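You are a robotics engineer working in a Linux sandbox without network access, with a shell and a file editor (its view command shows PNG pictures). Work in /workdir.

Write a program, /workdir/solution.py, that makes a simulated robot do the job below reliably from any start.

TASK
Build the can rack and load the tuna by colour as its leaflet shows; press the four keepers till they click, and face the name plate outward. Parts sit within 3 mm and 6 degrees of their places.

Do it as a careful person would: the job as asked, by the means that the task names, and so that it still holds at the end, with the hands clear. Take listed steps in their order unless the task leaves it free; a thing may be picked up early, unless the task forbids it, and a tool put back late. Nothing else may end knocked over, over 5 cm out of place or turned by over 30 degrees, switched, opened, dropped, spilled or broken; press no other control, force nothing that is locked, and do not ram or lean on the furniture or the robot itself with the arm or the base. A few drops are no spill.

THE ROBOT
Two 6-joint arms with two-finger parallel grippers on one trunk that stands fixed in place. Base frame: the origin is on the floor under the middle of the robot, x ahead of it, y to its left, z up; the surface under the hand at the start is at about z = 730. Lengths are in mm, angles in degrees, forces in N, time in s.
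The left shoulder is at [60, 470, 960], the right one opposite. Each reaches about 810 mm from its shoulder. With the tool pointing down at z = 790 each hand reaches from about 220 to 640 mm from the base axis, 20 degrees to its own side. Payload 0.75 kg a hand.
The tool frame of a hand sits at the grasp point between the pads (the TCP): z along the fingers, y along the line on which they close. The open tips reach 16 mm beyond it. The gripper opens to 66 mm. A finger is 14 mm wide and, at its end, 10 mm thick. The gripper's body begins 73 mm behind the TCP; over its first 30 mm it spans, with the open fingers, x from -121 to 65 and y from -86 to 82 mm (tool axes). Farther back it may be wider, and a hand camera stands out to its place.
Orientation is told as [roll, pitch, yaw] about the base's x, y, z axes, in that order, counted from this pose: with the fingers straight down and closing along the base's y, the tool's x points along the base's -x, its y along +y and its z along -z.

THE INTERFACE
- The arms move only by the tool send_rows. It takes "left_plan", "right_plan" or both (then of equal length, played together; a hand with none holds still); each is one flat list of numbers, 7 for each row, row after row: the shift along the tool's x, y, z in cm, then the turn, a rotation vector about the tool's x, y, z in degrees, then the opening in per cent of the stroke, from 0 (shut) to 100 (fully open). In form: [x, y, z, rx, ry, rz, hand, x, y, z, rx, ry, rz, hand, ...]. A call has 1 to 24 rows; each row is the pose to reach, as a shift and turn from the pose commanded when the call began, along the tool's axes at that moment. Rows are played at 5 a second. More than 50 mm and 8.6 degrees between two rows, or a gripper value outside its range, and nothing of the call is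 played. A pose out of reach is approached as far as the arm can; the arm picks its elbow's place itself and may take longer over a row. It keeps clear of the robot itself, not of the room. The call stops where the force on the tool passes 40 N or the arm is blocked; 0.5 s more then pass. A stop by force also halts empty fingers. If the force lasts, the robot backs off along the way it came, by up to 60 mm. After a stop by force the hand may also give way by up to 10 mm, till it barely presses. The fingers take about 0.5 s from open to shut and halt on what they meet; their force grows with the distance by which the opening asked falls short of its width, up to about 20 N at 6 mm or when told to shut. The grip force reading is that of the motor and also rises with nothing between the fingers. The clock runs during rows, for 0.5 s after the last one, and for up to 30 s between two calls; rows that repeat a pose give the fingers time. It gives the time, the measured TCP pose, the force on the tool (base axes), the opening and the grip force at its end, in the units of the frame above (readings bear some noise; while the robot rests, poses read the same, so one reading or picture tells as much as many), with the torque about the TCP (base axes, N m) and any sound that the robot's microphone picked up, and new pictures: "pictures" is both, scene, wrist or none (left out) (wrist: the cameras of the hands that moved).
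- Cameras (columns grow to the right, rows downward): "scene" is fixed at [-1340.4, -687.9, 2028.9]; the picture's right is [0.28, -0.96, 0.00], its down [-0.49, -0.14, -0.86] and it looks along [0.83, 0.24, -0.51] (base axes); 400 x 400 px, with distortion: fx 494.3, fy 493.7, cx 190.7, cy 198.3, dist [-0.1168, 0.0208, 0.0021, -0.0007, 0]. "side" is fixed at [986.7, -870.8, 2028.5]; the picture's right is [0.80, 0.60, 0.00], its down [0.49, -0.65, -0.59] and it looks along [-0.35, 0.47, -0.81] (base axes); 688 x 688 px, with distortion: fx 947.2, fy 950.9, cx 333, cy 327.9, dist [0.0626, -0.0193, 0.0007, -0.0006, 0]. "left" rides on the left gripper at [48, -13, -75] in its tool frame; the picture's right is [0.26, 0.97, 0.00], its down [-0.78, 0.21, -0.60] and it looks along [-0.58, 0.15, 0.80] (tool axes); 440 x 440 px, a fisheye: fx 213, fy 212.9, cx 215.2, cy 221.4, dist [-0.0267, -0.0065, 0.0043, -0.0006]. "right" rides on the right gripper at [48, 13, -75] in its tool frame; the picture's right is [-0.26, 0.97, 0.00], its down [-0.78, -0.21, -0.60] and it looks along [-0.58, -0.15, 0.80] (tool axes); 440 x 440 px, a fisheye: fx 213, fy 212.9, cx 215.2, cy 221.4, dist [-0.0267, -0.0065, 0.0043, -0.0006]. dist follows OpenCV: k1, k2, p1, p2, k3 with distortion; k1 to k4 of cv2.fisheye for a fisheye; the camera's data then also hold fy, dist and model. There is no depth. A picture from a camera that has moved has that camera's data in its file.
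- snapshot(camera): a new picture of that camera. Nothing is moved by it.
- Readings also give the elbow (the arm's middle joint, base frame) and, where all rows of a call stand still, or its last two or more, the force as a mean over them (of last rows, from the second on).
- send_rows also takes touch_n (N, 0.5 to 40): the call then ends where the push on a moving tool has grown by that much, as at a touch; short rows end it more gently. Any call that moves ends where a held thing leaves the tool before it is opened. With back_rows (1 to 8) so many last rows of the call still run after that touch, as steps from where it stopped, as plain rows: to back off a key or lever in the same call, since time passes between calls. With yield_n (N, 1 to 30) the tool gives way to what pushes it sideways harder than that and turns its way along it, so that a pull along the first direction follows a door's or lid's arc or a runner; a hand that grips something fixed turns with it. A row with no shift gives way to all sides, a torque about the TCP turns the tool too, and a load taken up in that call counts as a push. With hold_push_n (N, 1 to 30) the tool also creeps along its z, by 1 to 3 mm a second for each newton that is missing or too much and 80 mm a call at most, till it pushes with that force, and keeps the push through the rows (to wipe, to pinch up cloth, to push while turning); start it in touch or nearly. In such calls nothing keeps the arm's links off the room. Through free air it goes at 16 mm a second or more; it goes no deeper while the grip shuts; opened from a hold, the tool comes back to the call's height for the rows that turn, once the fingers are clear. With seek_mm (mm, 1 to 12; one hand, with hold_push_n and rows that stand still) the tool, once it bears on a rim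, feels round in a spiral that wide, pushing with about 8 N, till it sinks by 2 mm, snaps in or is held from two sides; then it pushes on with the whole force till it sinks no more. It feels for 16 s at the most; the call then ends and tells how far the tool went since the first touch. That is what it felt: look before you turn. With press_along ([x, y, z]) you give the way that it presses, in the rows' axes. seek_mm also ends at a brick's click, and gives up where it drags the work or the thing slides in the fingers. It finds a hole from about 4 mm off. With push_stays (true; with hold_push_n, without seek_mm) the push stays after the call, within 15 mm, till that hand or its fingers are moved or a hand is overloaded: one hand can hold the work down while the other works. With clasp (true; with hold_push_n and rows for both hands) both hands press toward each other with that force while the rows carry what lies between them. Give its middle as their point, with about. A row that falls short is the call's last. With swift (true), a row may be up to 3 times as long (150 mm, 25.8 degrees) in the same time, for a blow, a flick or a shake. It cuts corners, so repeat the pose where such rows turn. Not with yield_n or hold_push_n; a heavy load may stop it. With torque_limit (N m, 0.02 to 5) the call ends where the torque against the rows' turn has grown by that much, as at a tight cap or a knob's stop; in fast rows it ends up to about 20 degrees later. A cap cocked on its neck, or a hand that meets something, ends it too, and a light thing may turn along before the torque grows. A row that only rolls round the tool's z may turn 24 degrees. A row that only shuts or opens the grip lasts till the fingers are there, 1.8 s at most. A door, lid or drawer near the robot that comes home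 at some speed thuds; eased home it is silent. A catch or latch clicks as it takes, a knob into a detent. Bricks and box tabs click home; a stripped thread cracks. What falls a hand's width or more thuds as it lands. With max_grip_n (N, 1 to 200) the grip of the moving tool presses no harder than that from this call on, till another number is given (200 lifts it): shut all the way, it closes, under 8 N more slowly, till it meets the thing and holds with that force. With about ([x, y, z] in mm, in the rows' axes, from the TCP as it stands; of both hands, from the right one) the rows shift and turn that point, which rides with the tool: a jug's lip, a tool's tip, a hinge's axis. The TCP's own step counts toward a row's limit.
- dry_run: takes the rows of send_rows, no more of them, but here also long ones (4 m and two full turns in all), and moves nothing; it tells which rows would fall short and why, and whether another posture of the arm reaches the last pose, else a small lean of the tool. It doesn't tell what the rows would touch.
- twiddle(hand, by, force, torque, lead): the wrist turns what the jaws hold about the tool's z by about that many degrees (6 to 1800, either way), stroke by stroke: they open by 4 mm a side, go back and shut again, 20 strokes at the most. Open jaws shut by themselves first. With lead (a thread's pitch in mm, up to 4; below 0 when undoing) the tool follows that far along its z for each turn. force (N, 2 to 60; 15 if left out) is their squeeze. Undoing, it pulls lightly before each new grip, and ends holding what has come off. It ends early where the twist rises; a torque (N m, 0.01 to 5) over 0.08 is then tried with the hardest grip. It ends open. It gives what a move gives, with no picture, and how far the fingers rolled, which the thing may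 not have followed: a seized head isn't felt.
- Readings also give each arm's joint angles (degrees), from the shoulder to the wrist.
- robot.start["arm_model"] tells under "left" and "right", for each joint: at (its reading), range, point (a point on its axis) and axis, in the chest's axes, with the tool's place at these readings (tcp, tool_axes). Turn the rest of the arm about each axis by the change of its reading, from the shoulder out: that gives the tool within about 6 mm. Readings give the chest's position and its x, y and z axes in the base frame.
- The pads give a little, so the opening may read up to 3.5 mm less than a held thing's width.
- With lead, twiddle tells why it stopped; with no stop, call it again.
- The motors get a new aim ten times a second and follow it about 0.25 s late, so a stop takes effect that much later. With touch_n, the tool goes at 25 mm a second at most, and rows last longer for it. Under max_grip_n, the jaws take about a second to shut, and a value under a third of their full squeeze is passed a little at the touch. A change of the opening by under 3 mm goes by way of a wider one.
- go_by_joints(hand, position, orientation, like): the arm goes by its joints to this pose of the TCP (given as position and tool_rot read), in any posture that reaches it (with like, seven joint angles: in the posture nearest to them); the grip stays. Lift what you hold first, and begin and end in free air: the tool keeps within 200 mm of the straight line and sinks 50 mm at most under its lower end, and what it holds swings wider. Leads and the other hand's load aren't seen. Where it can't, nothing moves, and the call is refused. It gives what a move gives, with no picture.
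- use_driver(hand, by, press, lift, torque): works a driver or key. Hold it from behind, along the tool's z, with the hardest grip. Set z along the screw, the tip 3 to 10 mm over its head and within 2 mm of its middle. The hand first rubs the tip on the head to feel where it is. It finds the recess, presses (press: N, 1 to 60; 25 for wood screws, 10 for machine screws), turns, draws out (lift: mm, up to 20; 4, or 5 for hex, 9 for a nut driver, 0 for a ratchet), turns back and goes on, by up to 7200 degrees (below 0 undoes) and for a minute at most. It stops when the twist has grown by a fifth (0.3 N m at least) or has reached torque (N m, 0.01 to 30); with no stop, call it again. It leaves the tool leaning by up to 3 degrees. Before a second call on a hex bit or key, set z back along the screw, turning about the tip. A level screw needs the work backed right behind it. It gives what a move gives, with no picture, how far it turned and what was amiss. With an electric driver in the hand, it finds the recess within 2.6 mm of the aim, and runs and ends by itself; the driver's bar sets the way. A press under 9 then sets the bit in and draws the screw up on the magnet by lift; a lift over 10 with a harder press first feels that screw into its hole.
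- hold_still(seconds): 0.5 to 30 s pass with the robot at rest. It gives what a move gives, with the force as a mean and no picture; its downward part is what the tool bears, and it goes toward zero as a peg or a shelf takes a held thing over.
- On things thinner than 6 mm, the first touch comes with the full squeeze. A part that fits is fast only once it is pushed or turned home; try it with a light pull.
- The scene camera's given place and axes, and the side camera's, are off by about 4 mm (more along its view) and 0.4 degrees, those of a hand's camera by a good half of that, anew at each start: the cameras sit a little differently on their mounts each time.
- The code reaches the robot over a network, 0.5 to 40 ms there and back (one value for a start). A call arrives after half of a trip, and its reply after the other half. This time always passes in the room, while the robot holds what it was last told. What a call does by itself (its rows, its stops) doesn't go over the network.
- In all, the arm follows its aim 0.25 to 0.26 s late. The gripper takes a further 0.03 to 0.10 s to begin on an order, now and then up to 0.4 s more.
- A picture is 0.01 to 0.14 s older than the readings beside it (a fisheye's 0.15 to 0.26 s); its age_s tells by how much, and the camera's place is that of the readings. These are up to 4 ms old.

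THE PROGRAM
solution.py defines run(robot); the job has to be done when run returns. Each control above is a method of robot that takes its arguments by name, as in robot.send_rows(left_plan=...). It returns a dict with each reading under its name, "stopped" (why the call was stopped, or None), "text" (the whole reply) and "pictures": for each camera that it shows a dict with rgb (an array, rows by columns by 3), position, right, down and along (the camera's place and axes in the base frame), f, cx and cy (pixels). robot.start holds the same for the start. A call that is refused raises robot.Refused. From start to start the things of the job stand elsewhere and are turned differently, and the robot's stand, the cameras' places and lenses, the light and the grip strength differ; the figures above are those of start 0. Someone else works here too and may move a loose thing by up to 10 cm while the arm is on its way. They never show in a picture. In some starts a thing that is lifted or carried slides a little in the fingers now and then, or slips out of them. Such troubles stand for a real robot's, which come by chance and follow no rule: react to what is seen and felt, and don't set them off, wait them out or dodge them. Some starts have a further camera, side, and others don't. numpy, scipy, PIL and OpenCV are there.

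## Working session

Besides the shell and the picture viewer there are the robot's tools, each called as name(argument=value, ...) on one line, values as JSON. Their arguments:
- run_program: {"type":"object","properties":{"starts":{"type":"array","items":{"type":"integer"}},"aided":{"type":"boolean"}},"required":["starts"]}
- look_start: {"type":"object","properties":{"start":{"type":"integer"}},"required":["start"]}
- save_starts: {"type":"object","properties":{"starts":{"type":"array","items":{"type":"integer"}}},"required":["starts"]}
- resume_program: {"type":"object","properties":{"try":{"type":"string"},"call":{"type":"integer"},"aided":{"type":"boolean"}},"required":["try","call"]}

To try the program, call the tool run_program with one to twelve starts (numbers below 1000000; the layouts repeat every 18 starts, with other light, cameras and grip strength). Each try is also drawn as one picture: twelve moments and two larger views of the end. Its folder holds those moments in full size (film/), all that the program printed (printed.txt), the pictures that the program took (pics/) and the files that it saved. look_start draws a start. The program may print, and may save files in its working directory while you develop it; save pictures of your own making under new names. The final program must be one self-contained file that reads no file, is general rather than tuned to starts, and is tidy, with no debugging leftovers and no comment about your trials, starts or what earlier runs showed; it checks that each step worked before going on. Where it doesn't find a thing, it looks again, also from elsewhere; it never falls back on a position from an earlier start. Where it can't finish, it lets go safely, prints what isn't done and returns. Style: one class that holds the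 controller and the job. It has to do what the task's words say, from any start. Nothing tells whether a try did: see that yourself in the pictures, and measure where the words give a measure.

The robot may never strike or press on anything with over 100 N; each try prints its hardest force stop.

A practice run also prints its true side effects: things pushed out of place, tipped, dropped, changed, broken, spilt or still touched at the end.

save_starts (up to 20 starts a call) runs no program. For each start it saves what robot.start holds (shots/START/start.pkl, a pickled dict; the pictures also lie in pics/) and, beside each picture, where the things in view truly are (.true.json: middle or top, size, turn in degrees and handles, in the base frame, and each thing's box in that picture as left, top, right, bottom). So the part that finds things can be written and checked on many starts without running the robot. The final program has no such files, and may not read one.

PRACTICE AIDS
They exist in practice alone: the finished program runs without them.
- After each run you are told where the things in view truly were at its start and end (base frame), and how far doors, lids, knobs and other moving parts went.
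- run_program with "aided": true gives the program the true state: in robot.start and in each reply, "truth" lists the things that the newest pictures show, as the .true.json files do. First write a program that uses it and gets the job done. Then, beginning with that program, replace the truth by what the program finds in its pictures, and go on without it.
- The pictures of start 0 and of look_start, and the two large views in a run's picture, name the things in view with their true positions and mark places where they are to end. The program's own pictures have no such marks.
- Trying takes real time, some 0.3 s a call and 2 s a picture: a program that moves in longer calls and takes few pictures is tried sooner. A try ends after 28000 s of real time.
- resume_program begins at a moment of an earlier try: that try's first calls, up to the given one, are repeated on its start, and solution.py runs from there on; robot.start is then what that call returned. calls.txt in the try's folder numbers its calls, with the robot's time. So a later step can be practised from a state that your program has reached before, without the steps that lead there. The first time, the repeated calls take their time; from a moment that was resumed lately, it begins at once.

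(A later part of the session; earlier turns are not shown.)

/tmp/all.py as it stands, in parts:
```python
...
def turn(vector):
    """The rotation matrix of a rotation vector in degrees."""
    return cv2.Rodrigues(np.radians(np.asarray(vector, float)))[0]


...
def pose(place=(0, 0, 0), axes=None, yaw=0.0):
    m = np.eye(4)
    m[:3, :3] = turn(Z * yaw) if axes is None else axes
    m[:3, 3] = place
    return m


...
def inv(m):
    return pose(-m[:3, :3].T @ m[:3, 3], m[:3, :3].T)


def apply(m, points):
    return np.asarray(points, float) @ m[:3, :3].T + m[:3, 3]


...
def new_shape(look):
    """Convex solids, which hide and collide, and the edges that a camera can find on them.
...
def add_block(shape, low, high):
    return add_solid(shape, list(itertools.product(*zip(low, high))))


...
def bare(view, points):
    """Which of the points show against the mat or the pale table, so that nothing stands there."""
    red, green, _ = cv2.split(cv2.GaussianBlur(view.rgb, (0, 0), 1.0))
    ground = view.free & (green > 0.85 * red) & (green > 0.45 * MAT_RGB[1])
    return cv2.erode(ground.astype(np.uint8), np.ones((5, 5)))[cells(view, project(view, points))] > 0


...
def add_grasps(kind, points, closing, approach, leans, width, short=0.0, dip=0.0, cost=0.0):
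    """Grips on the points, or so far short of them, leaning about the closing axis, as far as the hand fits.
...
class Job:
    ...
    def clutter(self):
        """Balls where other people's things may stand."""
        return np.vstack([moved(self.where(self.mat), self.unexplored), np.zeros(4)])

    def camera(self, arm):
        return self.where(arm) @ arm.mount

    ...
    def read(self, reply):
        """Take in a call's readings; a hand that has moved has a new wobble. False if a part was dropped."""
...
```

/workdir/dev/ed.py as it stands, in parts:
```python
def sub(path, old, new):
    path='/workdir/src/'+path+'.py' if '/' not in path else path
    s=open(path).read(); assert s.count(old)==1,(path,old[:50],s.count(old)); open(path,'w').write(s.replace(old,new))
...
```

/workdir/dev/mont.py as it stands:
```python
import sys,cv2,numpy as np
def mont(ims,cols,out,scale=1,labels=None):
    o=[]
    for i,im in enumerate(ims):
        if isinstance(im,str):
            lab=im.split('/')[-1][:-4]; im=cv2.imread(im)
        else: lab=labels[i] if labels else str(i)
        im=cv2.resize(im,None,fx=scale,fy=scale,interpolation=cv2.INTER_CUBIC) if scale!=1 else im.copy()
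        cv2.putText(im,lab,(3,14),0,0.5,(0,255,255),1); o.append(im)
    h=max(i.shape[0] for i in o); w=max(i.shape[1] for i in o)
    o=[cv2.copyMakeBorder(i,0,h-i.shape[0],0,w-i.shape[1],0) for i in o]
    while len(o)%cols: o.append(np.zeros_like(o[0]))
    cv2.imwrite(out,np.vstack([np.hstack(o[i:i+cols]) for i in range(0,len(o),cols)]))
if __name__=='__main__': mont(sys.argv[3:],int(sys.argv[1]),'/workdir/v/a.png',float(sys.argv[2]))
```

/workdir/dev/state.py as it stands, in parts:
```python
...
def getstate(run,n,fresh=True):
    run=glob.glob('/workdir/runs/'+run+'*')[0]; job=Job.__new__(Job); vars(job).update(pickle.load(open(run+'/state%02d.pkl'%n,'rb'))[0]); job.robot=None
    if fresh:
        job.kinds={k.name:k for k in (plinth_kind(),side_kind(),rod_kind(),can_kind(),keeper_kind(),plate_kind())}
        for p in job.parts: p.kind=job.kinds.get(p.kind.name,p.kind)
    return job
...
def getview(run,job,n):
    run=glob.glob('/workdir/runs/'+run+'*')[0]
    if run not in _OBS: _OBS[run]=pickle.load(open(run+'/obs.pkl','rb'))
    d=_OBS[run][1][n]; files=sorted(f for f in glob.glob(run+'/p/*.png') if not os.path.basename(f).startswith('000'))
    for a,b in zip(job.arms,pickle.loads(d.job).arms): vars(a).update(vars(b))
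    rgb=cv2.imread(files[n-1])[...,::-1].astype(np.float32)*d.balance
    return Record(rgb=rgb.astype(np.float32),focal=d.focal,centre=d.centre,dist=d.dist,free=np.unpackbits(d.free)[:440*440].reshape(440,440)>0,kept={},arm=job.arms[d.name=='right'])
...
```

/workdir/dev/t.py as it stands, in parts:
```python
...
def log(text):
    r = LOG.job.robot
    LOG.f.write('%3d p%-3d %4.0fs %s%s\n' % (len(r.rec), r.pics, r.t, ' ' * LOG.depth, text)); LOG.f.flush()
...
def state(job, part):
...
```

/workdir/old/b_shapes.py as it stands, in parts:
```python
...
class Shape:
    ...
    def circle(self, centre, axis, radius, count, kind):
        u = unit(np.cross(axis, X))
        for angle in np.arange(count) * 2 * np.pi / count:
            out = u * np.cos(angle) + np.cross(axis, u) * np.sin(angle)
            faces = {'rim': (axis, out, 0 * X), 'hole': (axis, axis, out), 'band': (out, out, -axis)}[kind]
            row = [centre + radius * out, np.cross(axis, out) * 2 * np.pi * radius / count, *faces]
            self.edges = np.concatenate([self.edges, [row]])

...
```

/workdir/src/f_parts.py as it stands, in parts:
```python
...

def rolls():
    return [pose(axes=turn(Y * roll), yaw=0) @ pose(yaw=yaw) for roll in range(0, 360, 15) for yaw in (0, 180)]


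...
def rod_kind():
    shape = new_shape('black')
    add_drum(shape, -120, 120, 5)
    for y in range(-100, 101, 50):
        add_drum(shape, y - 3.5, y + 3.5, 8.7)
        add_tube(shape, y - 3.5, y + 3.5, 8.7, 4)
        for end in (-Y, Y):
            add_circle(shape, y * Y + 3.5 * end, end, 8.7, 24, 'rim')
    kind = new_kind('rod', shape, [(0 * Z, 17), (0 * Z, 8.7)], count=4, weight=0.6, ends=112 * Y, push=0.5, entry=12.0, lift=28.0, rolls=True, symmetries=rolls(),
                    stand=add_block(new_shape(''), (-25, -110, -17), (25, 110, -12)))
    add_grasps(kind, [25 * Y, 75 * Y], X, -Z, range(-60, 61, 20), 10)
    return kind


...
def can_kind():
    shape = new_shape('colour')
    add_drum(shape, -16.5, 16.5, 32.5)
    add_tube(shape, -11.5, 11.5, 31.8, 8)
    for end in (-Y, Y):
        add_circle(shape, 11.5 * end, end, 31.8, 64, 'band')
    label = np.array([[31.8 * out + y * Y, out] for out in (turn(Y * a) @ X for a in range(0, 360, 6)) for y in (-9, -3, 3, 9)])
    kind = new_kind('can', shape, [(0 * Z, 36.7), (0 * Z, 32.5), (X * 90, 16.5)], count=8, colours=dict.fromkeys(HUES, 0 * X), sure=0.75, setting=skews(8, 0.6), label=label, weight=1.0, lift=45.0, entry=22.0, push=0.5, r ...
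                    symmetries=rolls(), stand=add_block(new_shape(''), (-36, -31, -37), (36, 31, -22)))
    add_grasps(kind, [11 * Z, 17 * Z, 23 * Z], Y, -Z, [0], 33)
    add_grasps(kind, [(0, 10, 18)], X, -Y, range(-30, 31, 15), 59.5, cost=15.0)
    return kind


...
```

```bash
cd /workdir; cat dev/p2.py; cat dev/world.py; cat dev/m2.py; cat dev/t.py; cat dev/ed.py dev/build.py
```

```text
exec(open('/workdir/dev/world.py').read())
for n in map(int,sys.argv[1:]):
    job=world(n); out=[]; t0=time.time()
    for place in leaflet():
        t=time.time(); c=[p for p in job.parts if p.kind.name==place.name and p.parent is None and place.colour in (None,p.colour)]
        pl=job.plan(c,place)
        if pl: p=pl[0].part; out.append('%s:%s%.0f'%(place.name[:2],''.join(s.arm.name[0] for s in pl[:-1]).upper(),sum(s.cost for s in pl))+''.join('/%.0f'%k if k>1 else '' for k in [np.linalg.norm(turn_vector(inv(s.symmetry@s.grasp.tool)@s.tool)) for s in (pl[0],pl[-1])]))
        else: p=c[0]; out.append('%s:NONE(%d,%d)'%(place.name[:2],sum(len(job.stations(a,p,job.where(p),p.kind.grasps,LOOSE)) for a in job.arms),sum(len(job.stations(a,p,job.where(job.plinth)@place.local,p.kind.grasps,p.kind.setting)) for a in job.arms)))
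        if time.time()-t>3: out[-1]+='[%.0fs]'%(time.time()-t)
        job.leave_stand(p); job.believe(p,job.plinth,job.where(job.plinth)@place.local,1,1)
    print(n,'%.0fs'%(time.time()-t0),*out,flush=True)
exec(open('/workdir/dev/tools.py').read()); exec(open('/workdir/dev/mock.py').read())
COL={(-162,-189):'green',(-162,-251):'blue',(-162,-313):'red',(-162,-375):'green',(-52,-189):'yellow',(-52,-251):'red',(-52,-313):'blue',(-52,-375):'yellow'}
def world(n):
    m=Mock(n); job=Job(m); T=m.start['truth']; p=[t for t in T if t['name']=='bamboo plinth'][0]; c=np.array(p['centre'])
    job.plinth=job.add_part(job.kinds['plinth'],pose((c[0],c[1],762),yaw=p['yaw']+90),1,1)
    if n==3: c=c+(-20,14,0)
    job.mat=job.add_part(mat_kind(),pose((c[0]-42,c[1]-3,742)),1,1); job.fixtures.append(Record(shape=surroundings(),parent=job.mat,local=np.eye(4)))
    def add(name,x,y,yaw=0,rest=0,z=742,col=None):
        K=job.kinds[name]; q=job.add_part(K,pose((c[0]+x,c[1]+y,z),yaw=yaw)@K.rests[rest],1,1); q.colour=col
        if K.stand: job.fixtures.append(Record(shape=K.stand,parent=q,local=np.eye(4)))
    for x in (28,80): add('side',x,282,-90)
    for x in (-178,-138,-98,-58): add('rod',x,282)
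    add('plate',-161,0,col='blue')
    for (x,y),col in COL.items(): add('can',x,y,col=col)
    r=np.random.default_rng(n)
    for k,(x,y,z) in enumerate(((25,-240,742),(-80,-460,730),(-205,-100,742),(110,-440,730))): add('keeper',x,y,r.uniform(0,360),(0,0,0,n%3)[k],z)
    return job
# dry test of the skills on the kinematic mock with perfect sight
exec(open('/workdir/dev/world.py').read()); exec(open('/workdir/dev/t.py').read()); os.chdir('/tmp'); CAP=9999
job=world(int(sys.argv[1])); m=job.robot; job.robot=Tap(m); LOG.f=open('/tmp/log%s.txt'%sys.argv[1],'w'); LOG.job=job
Job.observe=lambda s,v,p,k=0: True
Job.inspect=lambda s,p: vars(p).update(inspected=True,lost=False)
g=Job.grab
def grab(s,part,step):
    m.width_of=lambda n,w: max(w,step.grasp.width-1.0); return g(s,part,step)
Job.grab=grab
ju=Job.judge
def judge(s,arm,part,place):
    s.believe(part,s.plinth,s.goal(place),1,1); ju(s,arm,part,place)
    if 'pop' in sys.argv and place.number==9: s.listen({'text':'heard: pop'})
Job.judge=judge
se=Job.seat
def seat(s,*a): s.clicks+=s.current.name=='keeper'; return se(s,*a)
Job.seat=seat
if 'down' in sys.argv:
    pu=Job.put
    Job.put=lambda s,part,place,step: part.failures>=2 and pu(s,part,place,step)
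for p in job.places: print(p.name[:2],int(job.fill(p)),end=' ',flush=True)
if all(p.part for p in job.places): job.review()
job.finish()
print(m.calls,m.pics,m.t,time.process_time())


# ---- dev tail
import pickle, time, traceback, os
ONLY = None
STATE = None
DROP = {}
CAP = 800
#CONFIG
T0 = time.time()
class Tap:
    def __init__(s, robot):
        s.r, s.start, s.Refused, s.rec, s.t, s.truth, s.pics = robot, robot.start, robot.Refused, [], 0, {}, 0
    def __getattr__(s, name):
        def call(**k):
            if len(s.rec) > CAP: raise RuntimeError('cap')
            reply = getattr(s.r, name)(**k)
            s.rec.append((name, k, {a: ({c: {e: f for e, f in d.items() if e != 'rgb'} for c, d in b.items()} if a == 'pictures' and b else b) for a, b in reply.items()}))
            s.t = reply.get('time', s.t); s.last = reply if 'time' in reply else getattr(s, 'last', None)
            if name == 'snapshot': s.pics += 1; s.truth = reply.get('truth') or []
            extra = [l for l in reply.get('text', '').split('\n') if any(w in l.lower() for w in ('sound', 'click', 'thud', 'heard', 'short', 'reach'))]
            if reply.get('stopped') or extra: log('!! %s %s %s' % (name, reply.get('stopped'), extra))
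            return reply
        return call
LOG = Record(f=None, depth=0, job=None, hook=None)
def log(text):
    r = LOG.job.robot
    LOG.f.write('%3d p%-3d %4.0fs %s%s\n' % (len(r.rec), r.pics, r.t, ' ' * LOG.depth, text)); LOG.f.flush()
def v(a, n=1): return '(' + ' '.join('%.*f' % (n, x) for x in np.ravel(a)) + ')'
def tag(x):
    if isinstance(x, Record):
        if hasattr(x, 'grasp'): return '%s[%s]%s c%.1f play%s' % (x.arm.name[0].upper(), v(apply(x.grasp.tool, PAD), 0), v(x.grasp.tool[:3, 2]), x.cost, getattr(x, 'play', ''))
        if hasattr(x, 'kind'): return '%s%d' % (x.kind.name, x.slot.start // 6)
        if hasattr(x, 'shoulder'): return x.name[0].upper()
        if hasattr(x, 'number'): return '#%d%s' % (x.number, x.name)
        if hasattr(x, 'rgb'): return 'view'
        return getattr(x, 'name', 'rec')
    if isinstance(x, list): return '[' + ', '.join(map(tag, x[:4])) + ']' if x and not isinstance(x[0], (np.ndarray, tuple)) else '[%d]' % len(x)
    if isinstance(x, np.ndarray): return v(x[:3, 3] if x.shape == (4, 4) else x, 0)
    if isinstance(x, float): return '%.1f' % x
    return '' if callable(x) else str(x)
WORDS = {'side': 'stepped side', 'rod': 'collared rod', 'can': 'tuna', 'plate': 'name plate', 'plinth': 'plinth'}
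def state(job, part):
    at = job.where(part); out = 'share %.2f' % part.share
    if part.parent in job.arms: out += ' held ' + v(gap(inv(part.local), part.grip0)) if hasattr(part, 'grip0') else ''
    place = getattr(job, 'current', None)
    if place is not None and job.plinth:
        rel = inv(job.goal(place)) @ at
        if np.linalg.norm(rel[:3, 3]) < 60: out += ' vs place ' + ''.join(map(v, misfit(part.kind, rel)))
    truth = job.robot.truth or []; mid = apply(at, part.shape.middle)
    same = [t for t in truth if WORDS.get(part.kind.name, '?') in t['name'] and 'centre' in t]; pl = [t for t in truth if 'plinth' in t['name']]
    if same:
        t = min(same, key=lambda t: np.linalg.norm(mid - t['centre'])); err = mid - t['centre']
        if pl: err = err - (apply(job.where(job.plinth), (0, 0, -10)) - pl[0]['centre'])
        out += ' err%s %s tilt %s' % ('P' if pl else '', v(err), t.get('tilt'))
    return out
def wrap_method(name, after=None, before=False):
    f = getattr(Job, name)
    def g(self, *a, **k):
        if before: log('%s %s' % (name, ' '.join(map(tag, a)))); LOG.depth += 1
        t0 = time.process_time(); out = f(self, *a, **k)
        if before: LOG.depth -= 1
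        text = after(self, out, *a) if after else ''
        if text is not None: log('%s%s -> %s %s%s' % (name, '' if before else ' ' + ' '.join(map(tag, a[:2])), tag(out), text, ' [%.0fs cpu]' % (time.process_time() - t0) if time.process_time() - t0 > 8 else ''))
        if LOG.hook: LOG.hook(self, name, out, a)
        return out
    setattr(Job, name, g)
def after_grab(job, out, part, step):
    if out: part.grip0 = inv(part.local)
    return 'width %.1f' % step.arm.width
def force(job, arm): return 'F' + v(job.robot.last[arm.name + '_wrist_force'], 0)
_fill = Job.fill
def fill(job, place):
    if ONLY is not None and place.number not in ONLY: return True
    job.current = place
    if not place.part:
        pickle.dump(({k: x for k, x in vars(job).items() if k != 'robot'}, len(job.robot.rec)), open('state%02d.pkl' % place.number, 'wb'))
    return _fill(job, place)
Job.fill = fill
for n in ('fill', 'put', 'hand_over', 'pick', 'inspect', 'look_over', 'press', 'set_down', 'review', 'find_plinth', 'finish'):
    if hasattr(Job, n): wrap_method(n, lambda *a: None, True)
wrap_method('grab', after_grab)
wrap_method('plan'); wrap_method('lose'); wrap_method('forget')
wrap_method('discover', lambda j, o, *a: ' '.join('%s%s%.2f' % (p.colour or '', v(j.where(p)[:3, 3], 0), p.share) for p in o) if o else None)
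wrap_method('check', lambda j, o, arm, part, *a: state(j, part) + ''.join(' MISS' + tag(m) for m in a if m.misses))
wrap_method('seat', lambda j, o, arm, tools, *a: 'left ' + v(apply(j.where(arm), PAD) - apply(tools[-1], PAD)) + force(j, arm) + ' push %.0f' % a[0])
wrap_method('judge', lambda j, o, arm, part, place: 'OK' if place.part else 'REJECTED')
for n in ('travel', 'glide'): wrap_method(n, lambda j, o, *a: None if o else '')
wrap_method('synchronise', lambda j, o, arm: None if arm.in_step else 'NOT IN STEP')
OBS, VIEWS, CUR = [], {}, Record(part=None)
_fit, _match, _picture = fit_shape, Job.match, Job.picture
def fit_shape(view, shape, at, cov, others=()):
    f = _fit(view, shape, at, cov, others)
    if CUR.part: OBS.append(Record(pic=LOG.job.robot.pics, call=len(LOG.job.robot.rec), tag=tag(CUR.part), shape=shape, at=at, cov=cov, others=[(s, a.astype(np.float32)) for s, a in others], fit=Record(**vars(f))))
    return f
def match(s, view, part):
    CUR.part = part; o = _match(s, view, part); CUR.part = None; return o
def picture(s, arm):
    v = _picture(s, arm)
    VIEWS[s.robot.pics] = Record(focal=v.focal, centre=v.centre, dist=v.dist, free=np.packbits(v.free), balance=arm.balance, camera=s.camera(arm), name=arm.name, parts=[(tag(p), p.shape, s.where(p)) for p in s.parts],
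        job=pickle.dumps(Record(arms=[Record(q=a.q, local=a.local, offsets=a.offsets, mount=a.mount, width=a.width) for a in s.arms])))
    return v
Job.match, Job.picture = match, picture
_put = Job.put
def put(s, part, place, step):
    by = DROP.pop(place.number, None)
    if by is not None:
        arm = part.parent; s.travel(arm, shifted(s.where(arm), np.array(by, float))); log('TEST DROP'); s.set_grip(arm, OPEN); s.set_grip(arm, 0)
        return False
    return _put(s, part, place, step)
Job.put = put
def run(robot):
    LOG.f = open('log.txt', 'w'); tap = Tap(robot)
    if STATE:
        job = Job.__new__(Job); vars(job).update(pickle.load(open(STATE, 'rb'))[0]); job.robot = tap
    else: job = Job(tap)
    LOG.job = job
    try:
        if STATE: job.survey = lambda: True
        job.work(); job.finish()
    except Exception:
        log(traceback.format_exc())
    finally:
        pickle.dump((robot.start, tap.rec), open('rec.pkl', 'wb')); pickle.dump((OBS, VIEWS), open('obs.pkl', 'wb'))
        if job.plinth: pickle.dump([(tag(p), p.colour, p.place and p.place.number, job.where(p)) for p in job.parts], open('end.pkl', 'wb'))
    print('done', sum(p.part is not None for p in job.places), len(tap.rec), 'cpu %.0f wall %.0f' % (time.process_time(), time.time() - T0))
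def sub(path, old, new):
    path='/workdir/src/'+path+'.py' if '/' not in path else path
    s=open(path).read(); assert s.count(old)==1,(path,old[:50],s.count(old)); open(path,'w').write(s.replace(old,new))
def span(path, a, b, new):
    path='/workdir/src/'+path+'.py' if '/' not in path else path
    s=open(path).read(); i=s.index(a); j=s.index(b,i) if b else len(s); open(path,'w').write(s[:i]+new+s[j:])
import sys,glob
text=''.join(open(p).read() for p in sorted(glob.glob('/workdir/src/*.py')))
if len(sys.argv)>1: text+=open('/workdir/dev/t.py').read().replace('#CONFIG',sys.argv[1])
open('/workdir/solution.py','w').write(text); compile(text,'solution.py','exec')
```

```bash
cd /workdir; export OMP_NUM_THREADS=1; cat > /tmp/e.py <<'E'
exec(open('/workdir/dev/ed.py').read())
sub('f_parts',"""def rolls():
    return [pose(axes=turn(Y * roll), yaw=0) @ pose(yaw=yaw) for roll in range(0, 360, 15) for yaw in (0, 180)]""",
"""def rolls(step):
    return [pose(axes=turn(Y * roll)) @ pose(yaw=yaw) for roll in range(0, 360, step) for yaw in (0, 180)]""")
sub('f_parts',"rolls=True, symmetries=rolls(),","rolls=True, symmetries=rolls(10),")
sub('f_parts',"symmetries=rolls(), stand=add_block(new_shape(''), (-36","symmetries=rolls(15), stand=add_block(new_shape(''), (-36")
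sub('f_parts',"""X, -Z, range(-60, 61, 20), 10)
""","""X, -Z, range(-60, 61, 20), 10)
    add_grasps(kind, [25 * Y], X, -Z, (-35, 35), 10, 4.0, cost=3.0)
""")
sub('f_parts',"""Y, -Z, [0], 33)
""","""Y, -Z, [0], 33)
    add_grasps(kind, [27 * Z], Y, -Z, [0], 33, cost=2.0)
""")
E
python /tmp/e.py; (timeout 550 python dev/p2.py 3 &  timeout 550 python dev/p2.py 0 4; wait)
```

```text
0 130s si:LR16 si:L38/10 ro:LR10[18s] ro:LR10[13s] ro:LR10[11s] ro:L10[7s] ke:RL22/2[33s] ke:R5[13s] ke:R11[9s] ke:R5[6s] pl:R7 ca:R6 ca:R8 ca:R7 ca:R7 ca:R5 ca:R7 ca:R6 ca:R6
3 143s si:L4 si:LR11 ro:L7[21s] ro:L8[15s] ro:L16[11s] ro:L13[6s] ke:R5[21s] ke:L8/8[20s] ke:R5[7s] ke:RL12 pl:LRL19[4s] ca:R5 ca:R7[4s] ca:R7[4s] ca:R9[4s] ca:R18/6[7s] ca:R7 ca:RL15/4[5s] ca:RL11[3s]
4 71s si:LR16[5s] si:L26/8 ro:LR11[11s] ro:L9[8s] ro:L10[6s] ro:L9[4s] ke:RL11[12s] ke:R7/6[7s] ke:RL11[5s] ke:R5[3s] pl:R7 ca:R6 ca:RL11 ca:R7 ca:R7 ca:R5 ca:R8 ca:R6 ca:R6
```

```bash
cd /workdir; export OMP_NUM_THREADS=1; (timeout 570 python dev/m2.py 3 pop 2>&1 | tail -5 &  timeout 570 python dev/m2.py 1 down 2>&1 | tail -5; wait)
```

```text
si 1 si 1 ro 1 ro 1 ro 1 ro 1 ke 1 ke 1 ke 1 ke 1 pl 1 ca 1 ca 1 ca 1 ca 1 ca 1 ca 1 ca 1 ca 1 The rack is built and loaded.
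377 227 905.0999999999989 282.858823815
si 1 si 1 ro 1 ro 1 ro 1 ro 1 ke 1 ke 1 ke 1 ke 1 pl 1 ca 1 ca 1 ca 1 ca 1 ca 1 ca 1 ca 1 ca 1 The rack is built and loaded.
416 233 925.399999999999 343.088799706
```

```bash
cd /workdir; cat dev/state.py dev/s7.py dev/tools.py; ls runs/014_start110 runs/014_start110/p | head -50
```

```text
exec(open('/workdir/dev/tools.py').read()); exec(open('/workdir/dev/cand.py').read())
def getstate(run,n,fresh=True):
    run=glob.glob('/workdir/runs/'+run+'*')[0]; job=Job.__new__(Job); vars(job).update(pickle.load(open(run+'/state%02d.pkl'%n,'rb'))[0]); job.robot=None
    if fresh:
        job.kinds={k.name:k for k in (plinth_kind(),side_kind(),rod_kind(),can_kind(),keeper_kind(),plate_kind())}
        for p in job.parts: p.kind=job.kinds.get(p.kind.name,p.kind)
    return job
def name(p): return '%s%d'%(p.kind.name,p.slot.start//6)
def step(s): return '%s%s%s c%.1f p%s sk%.0f'%(s.arm.name[0].upper(),apply(s.grasp.tool,PAD).round().astype(int),s.grasp.tool[:3,2].round(1),s.cost,getattr(s,'play',''),np.linalg.norm(turn_vector(inv(s.symmetry@s.grasp.tool)@s.tool)) if hasattr(s,'symmetry') else 0)
def getview(run,job,n):
    run=glob.glob('/workdir/runs/'+run+'*')[0]
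    if run not in _OBS: _OBS[run]=pickle.load(open(run+'/obs.pkl','rb'))
    d=_OBS[run][1][n]; files=sorted(f for f in glob.glob(run+'/p/*.png') if not os.path.basename(f).startswith('000'))
    for a,b in zip(job.arms,pickle.loads(d.job).arms): vars(a).update(vars(b))
    rgb=cv2.imread(files[n-1])[...,::-1].astype(np.float32)*d.balance
    return Record(rgb=rgb.astype(np.float32),focal=d.focal,centre=d.centre,dist=d.dist,free=np.unpackbits(d.free)[:440*440].reshape(440,440)>0,kept={},arm=job.arms[d.name=='right'])
_OBS={}
# survey on the stored views of runs/010
exec(open('/workdir/dev/tools.py').read()); exec(open('/workdir/dev/rec.py').read())
def what(job,p):
    r=inv(job.where(job.plinth))@job.where(p); return '%s%s(%.0f %.0f %.0f)%.2f'%(p.kind.name[:2],(p.colour or '')[:1].upper(),*r[:3,3],p.share)
for n in sys.argv[1:]:
    L=pickle.load(open(f'/workdir/runs/010_start{n}/log.pkl','rb')); views=iter(L[1]); t=time.time()
    class R:
        start=L[0]
        def snapshot(s,camera): return {'pictures':{camera:s.pic},'text':''}
    job=Job(R())
    def nxt(s,*a,**k):
        name,q,w,pic=next(views); arm=s.arms[name=='right']; arm.q,arm.width=q,w; s.robot.pic=pic; return s.picture(arm)
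    Job.look_at=nxt
    view=job.find_plinth((0,0)); job.lay_mat(view); ims=[overlay(job,view,1)]; out=[]
    for i in range(7):
        view=job.look_at(); n0=list(job.parts); job.recognise(view); got=['-'+what(job,p) for p in n0 if p not in job.parts]
        for kind in job.lacking(['rod','side','plate','can'])+[job.kinds['keeper']]: got+=[what(job,p) for p in job.discover(view,kind,'standing')]
        ims.append(overlay(job,view,1)); out+=['|%d'%(i+1)]+got
    print(n,'%.0fs'%(time.time()-t),*out,'LACK',[k.name for k in job.lacking(['rod','side','plate','can','keeper'])],flush=True)
    mont([im[20:340,20:420] for im in ims],4,'/workdir/v/s%s.png'%n)
import json,glob,pickle,time,os,sys
_s=''.join(open(_f).read() for _f in sorted(glob.glob('/workdir/src/*.py'))); open('/tmp/all.py','w').write(_s); exec(compile(_s,'/tmp/all.py','exec'))
np.set_printoptions(linewidth=220,suppress=True,precision=2)
sys.path.insert(0,'/workdir/dev')
from mont import mont
def loadpic(path):
    d=json.load(open(path+'.json')); d['rgb']=cv2.imread(path+'.png')[...,::-1]; return d
def readpose(p): return pose(p['position'],Rotation.from_matrix(np.array([p[k] for k in ('right','down','along')]).T).as_matrix())
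def draw(v,items,scale=2,crop=None,others=(),gamma=.8,mask=True):
    im=cv2.resize((255*(v.rgb[...,::-1]/255)**gamma).astype(np.uint8),None,fx=scale,fy=scale,interpolation=cv2.INTER_CUBIC)
    if mask:
        c,_=cv2.findContours(cv2.resize(v.free.astype(np.uint8),None,fx=scale,fy=scale),cv2.RETR_LIST,cv2.CHAIN_APPROX_NONE); cv2.drawContours(im,c,-1,(255,128,0),1)
    for k,(shape,at) in enumerate(items):
        rows=visible(v,shape,at,others)
        if not len(rows): continue
        for p,s in zip(project(v,apply(at,rows[:,0])),rows[:,2].any(axis=1)):
            cv2.circle(im,tuple((((p+.5)*scale-.5)*16).round().astype(int)),14,[(0,0,255),(255,0,255),(0,255,0),(0,128,255)][k%4] if s else (255,255,0),-1,cv2.LINE_AA,4)
    if crop: im=im[int(crop[0]*scale):int(crop[1]*scale),int(crop[2]*scale):int(crop[3]*scale)]
    return im
def mount(side):
    k=-1 if side=='left' else 1
    al=unit([-.5792,-.1543*k,.8004]); ri=unit([-.2575*k,.9663,0]); 
    return pose((48,13*k,-75),Rotation.from_matrix(np.array([ri,np.cross(al,ri),al]).T).as_matrix())
def calib(v,m,side,width=66):
    at=inv(m); S=spread(np.eye(4),(1.8,1.8,3.2),.2,at[:3,3]); f=fit_shape(v,finger_outline(width,1 if side=='left' else -1),at,S@S.T); return f
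runs/014_start110:
calls.txt
end.pkl
film
film.png
log.txt
obs.pkl
p
pics
printed.txt
rec.pkl
solution.py
state00.pkl
state01.pkl
state02.pkl
state03.pkl
state04.pkl
state05.pkl
state06.pkl
state07.pkl
state08.pkl
state09.pkl
state10.pkl
state11.pkl
state12.pkl
state13.pkl
state14.pkl
state15.pkl
state16.pkl
state17.pkl
state18.pkl

runs/014_start110/p:
000_left.json
000_left.png
000_right.json
000_right.png
000_scene.json
000_scene.png
000_side.json
000_side.png
006_right.json
006_right.png
010_right.json
010_right.png
013_right.json
013_right.png
016_right.json
016_right.png
019_right.json
```

```bash
cd /workdir; export OMP_NUM_THREADS=1; cat > dev/u1.py <<'E'
exec(open('/workdir/dev/state.py').read())
import matplotlib; matplotlib.use('Agg')
ims=[]
for run in sys.argv[1:]:
    job=getstate(run,0); n=int(open(glob.glob('/workdir/runs/'+run+'*')[0]+'/log.txt').read().split(' fill ')[0].split('\n')[-1].split()[1][1:])
    spots = np.mgrid[-200:300:20, -600:-200:20, 23:124:20, 14:15].reshape(4, -1).T
    job.unexplored = spots[(spots[:, 0] > 190) | (spots[:, 1] < -430)]; c=[len(job.unexplored)]
    for k in range(2,n+1):
        view=getview(run,job,k); arm=view.arm
        job.unexplored = job.unexplored[~bare(view, apply(inv(job.camera(arm)), job.clutter()[:-1, :3]))]; c.append(len(job.unexplored))
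    print(run,c)
    im=np.zeros((420,520,3),np.uint8)
    for x,y,z,_ in sorted(job.unexplored.tolist(),key=lambda r:r[2]): cv2.circle(im,(x+210,-y-190),8,(0,int(z*2),255-int(z*2)),-1)
    for p in ((240,-497),(144,-497)): cv2.circle(im,(p[0]+210,-p[1]-190),28,(255,255,255),1)
    cv2.rectangle(im,(42,-190),(378,218),(0,255,0),1); ims.append(im)
mont(ims,4,'/workdir/v/a.png')
E
sed -i '/matplotlib/d' dev/u1.py; python dev/u1.py 014_start108 014_start109 014_start110 014_start112 014_start114 014_start116 014_start120 014_start124
```

```text
014_start108 [1680, 1132, 870, 530, 287, 286, 286, 286]
014_start109 [1680, 1086, 547, 367, 238, 133, 133, 133, 128, 128, 70, 45, 40, 32, 32, 32]
014_start110 [1680, 1332, 594, 309, 148, 124, 124, 124]
014_start112 [1680, 1134, 839, 498, 263, 260, 260, 260]
014_start114 [1680, 1157, 601, 406, 267, 163, 163, 163]
014_start116 [1680, 1308, 574, 318, 134, 98, 98, 98]
014_start120 [1680, 1157, 871, 530, 288, 287, 287, 287, 160, 160, 115, 96, 66, 50, 50, 50, 50, 50]
014_start124 [1680, 1175, 880, 544, 296, 171, 171, 171]
```

View /workdir/v/a.png

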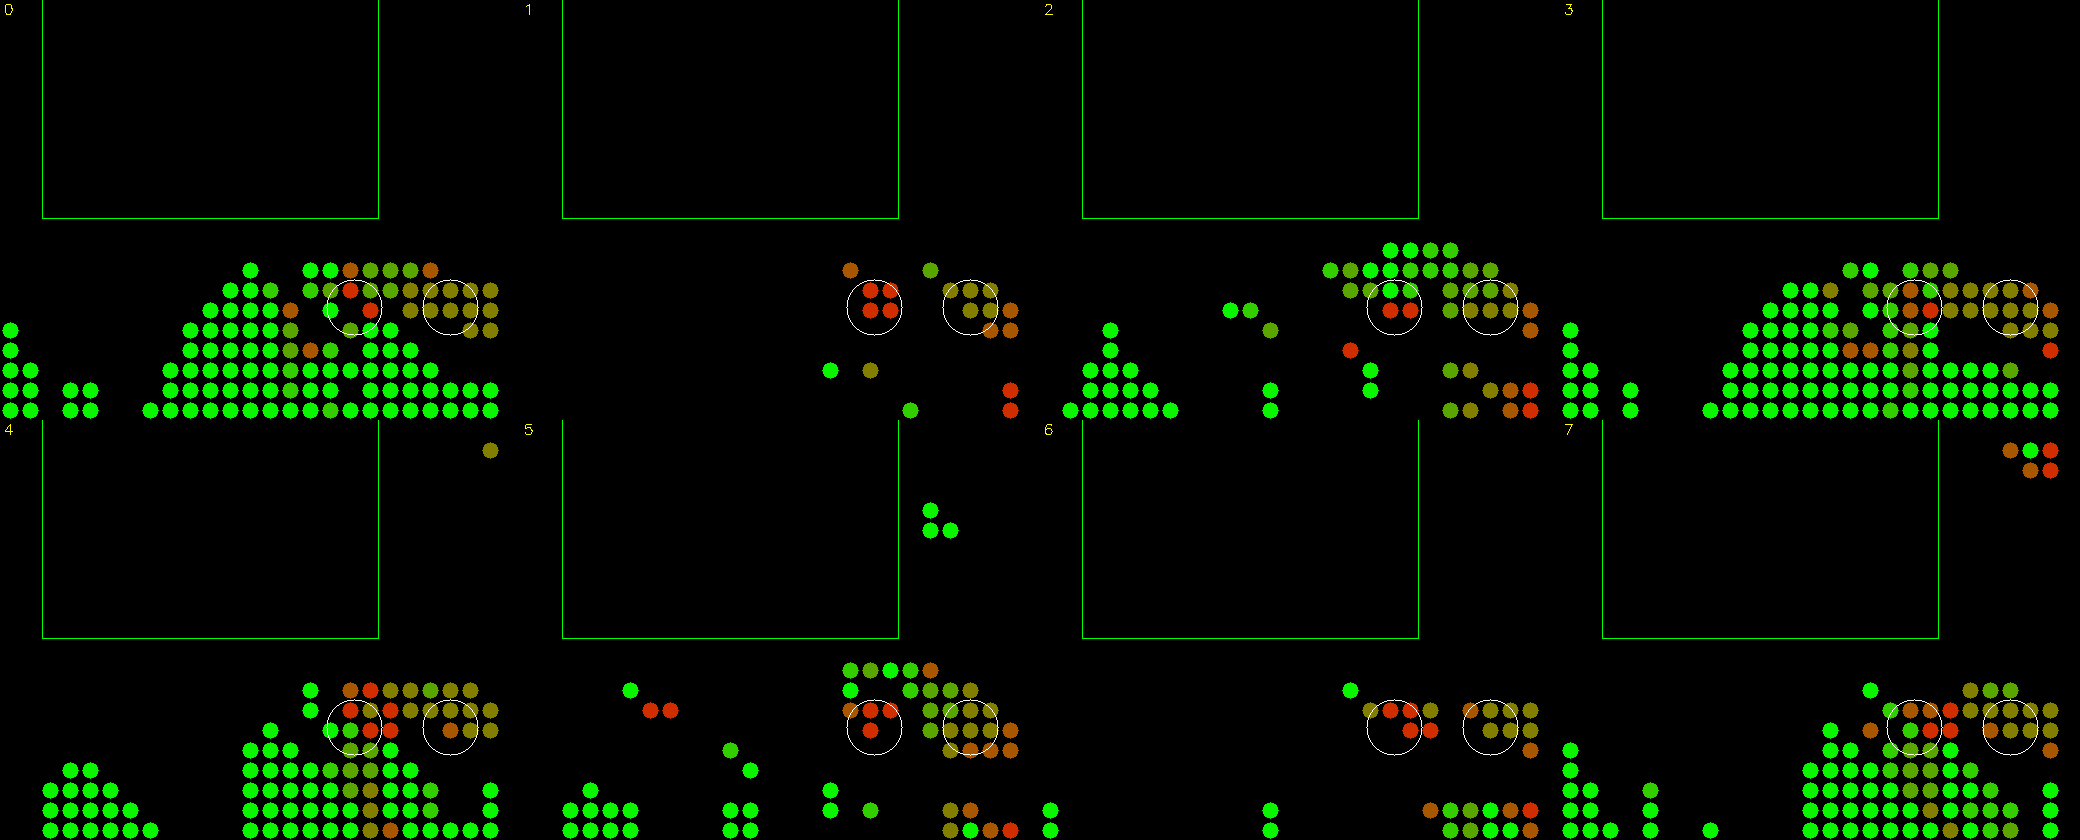

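```bash
cd /workdir; cp -r src old/src015; python dev/build.py "CAP=750"
```

```text
(no output)
```

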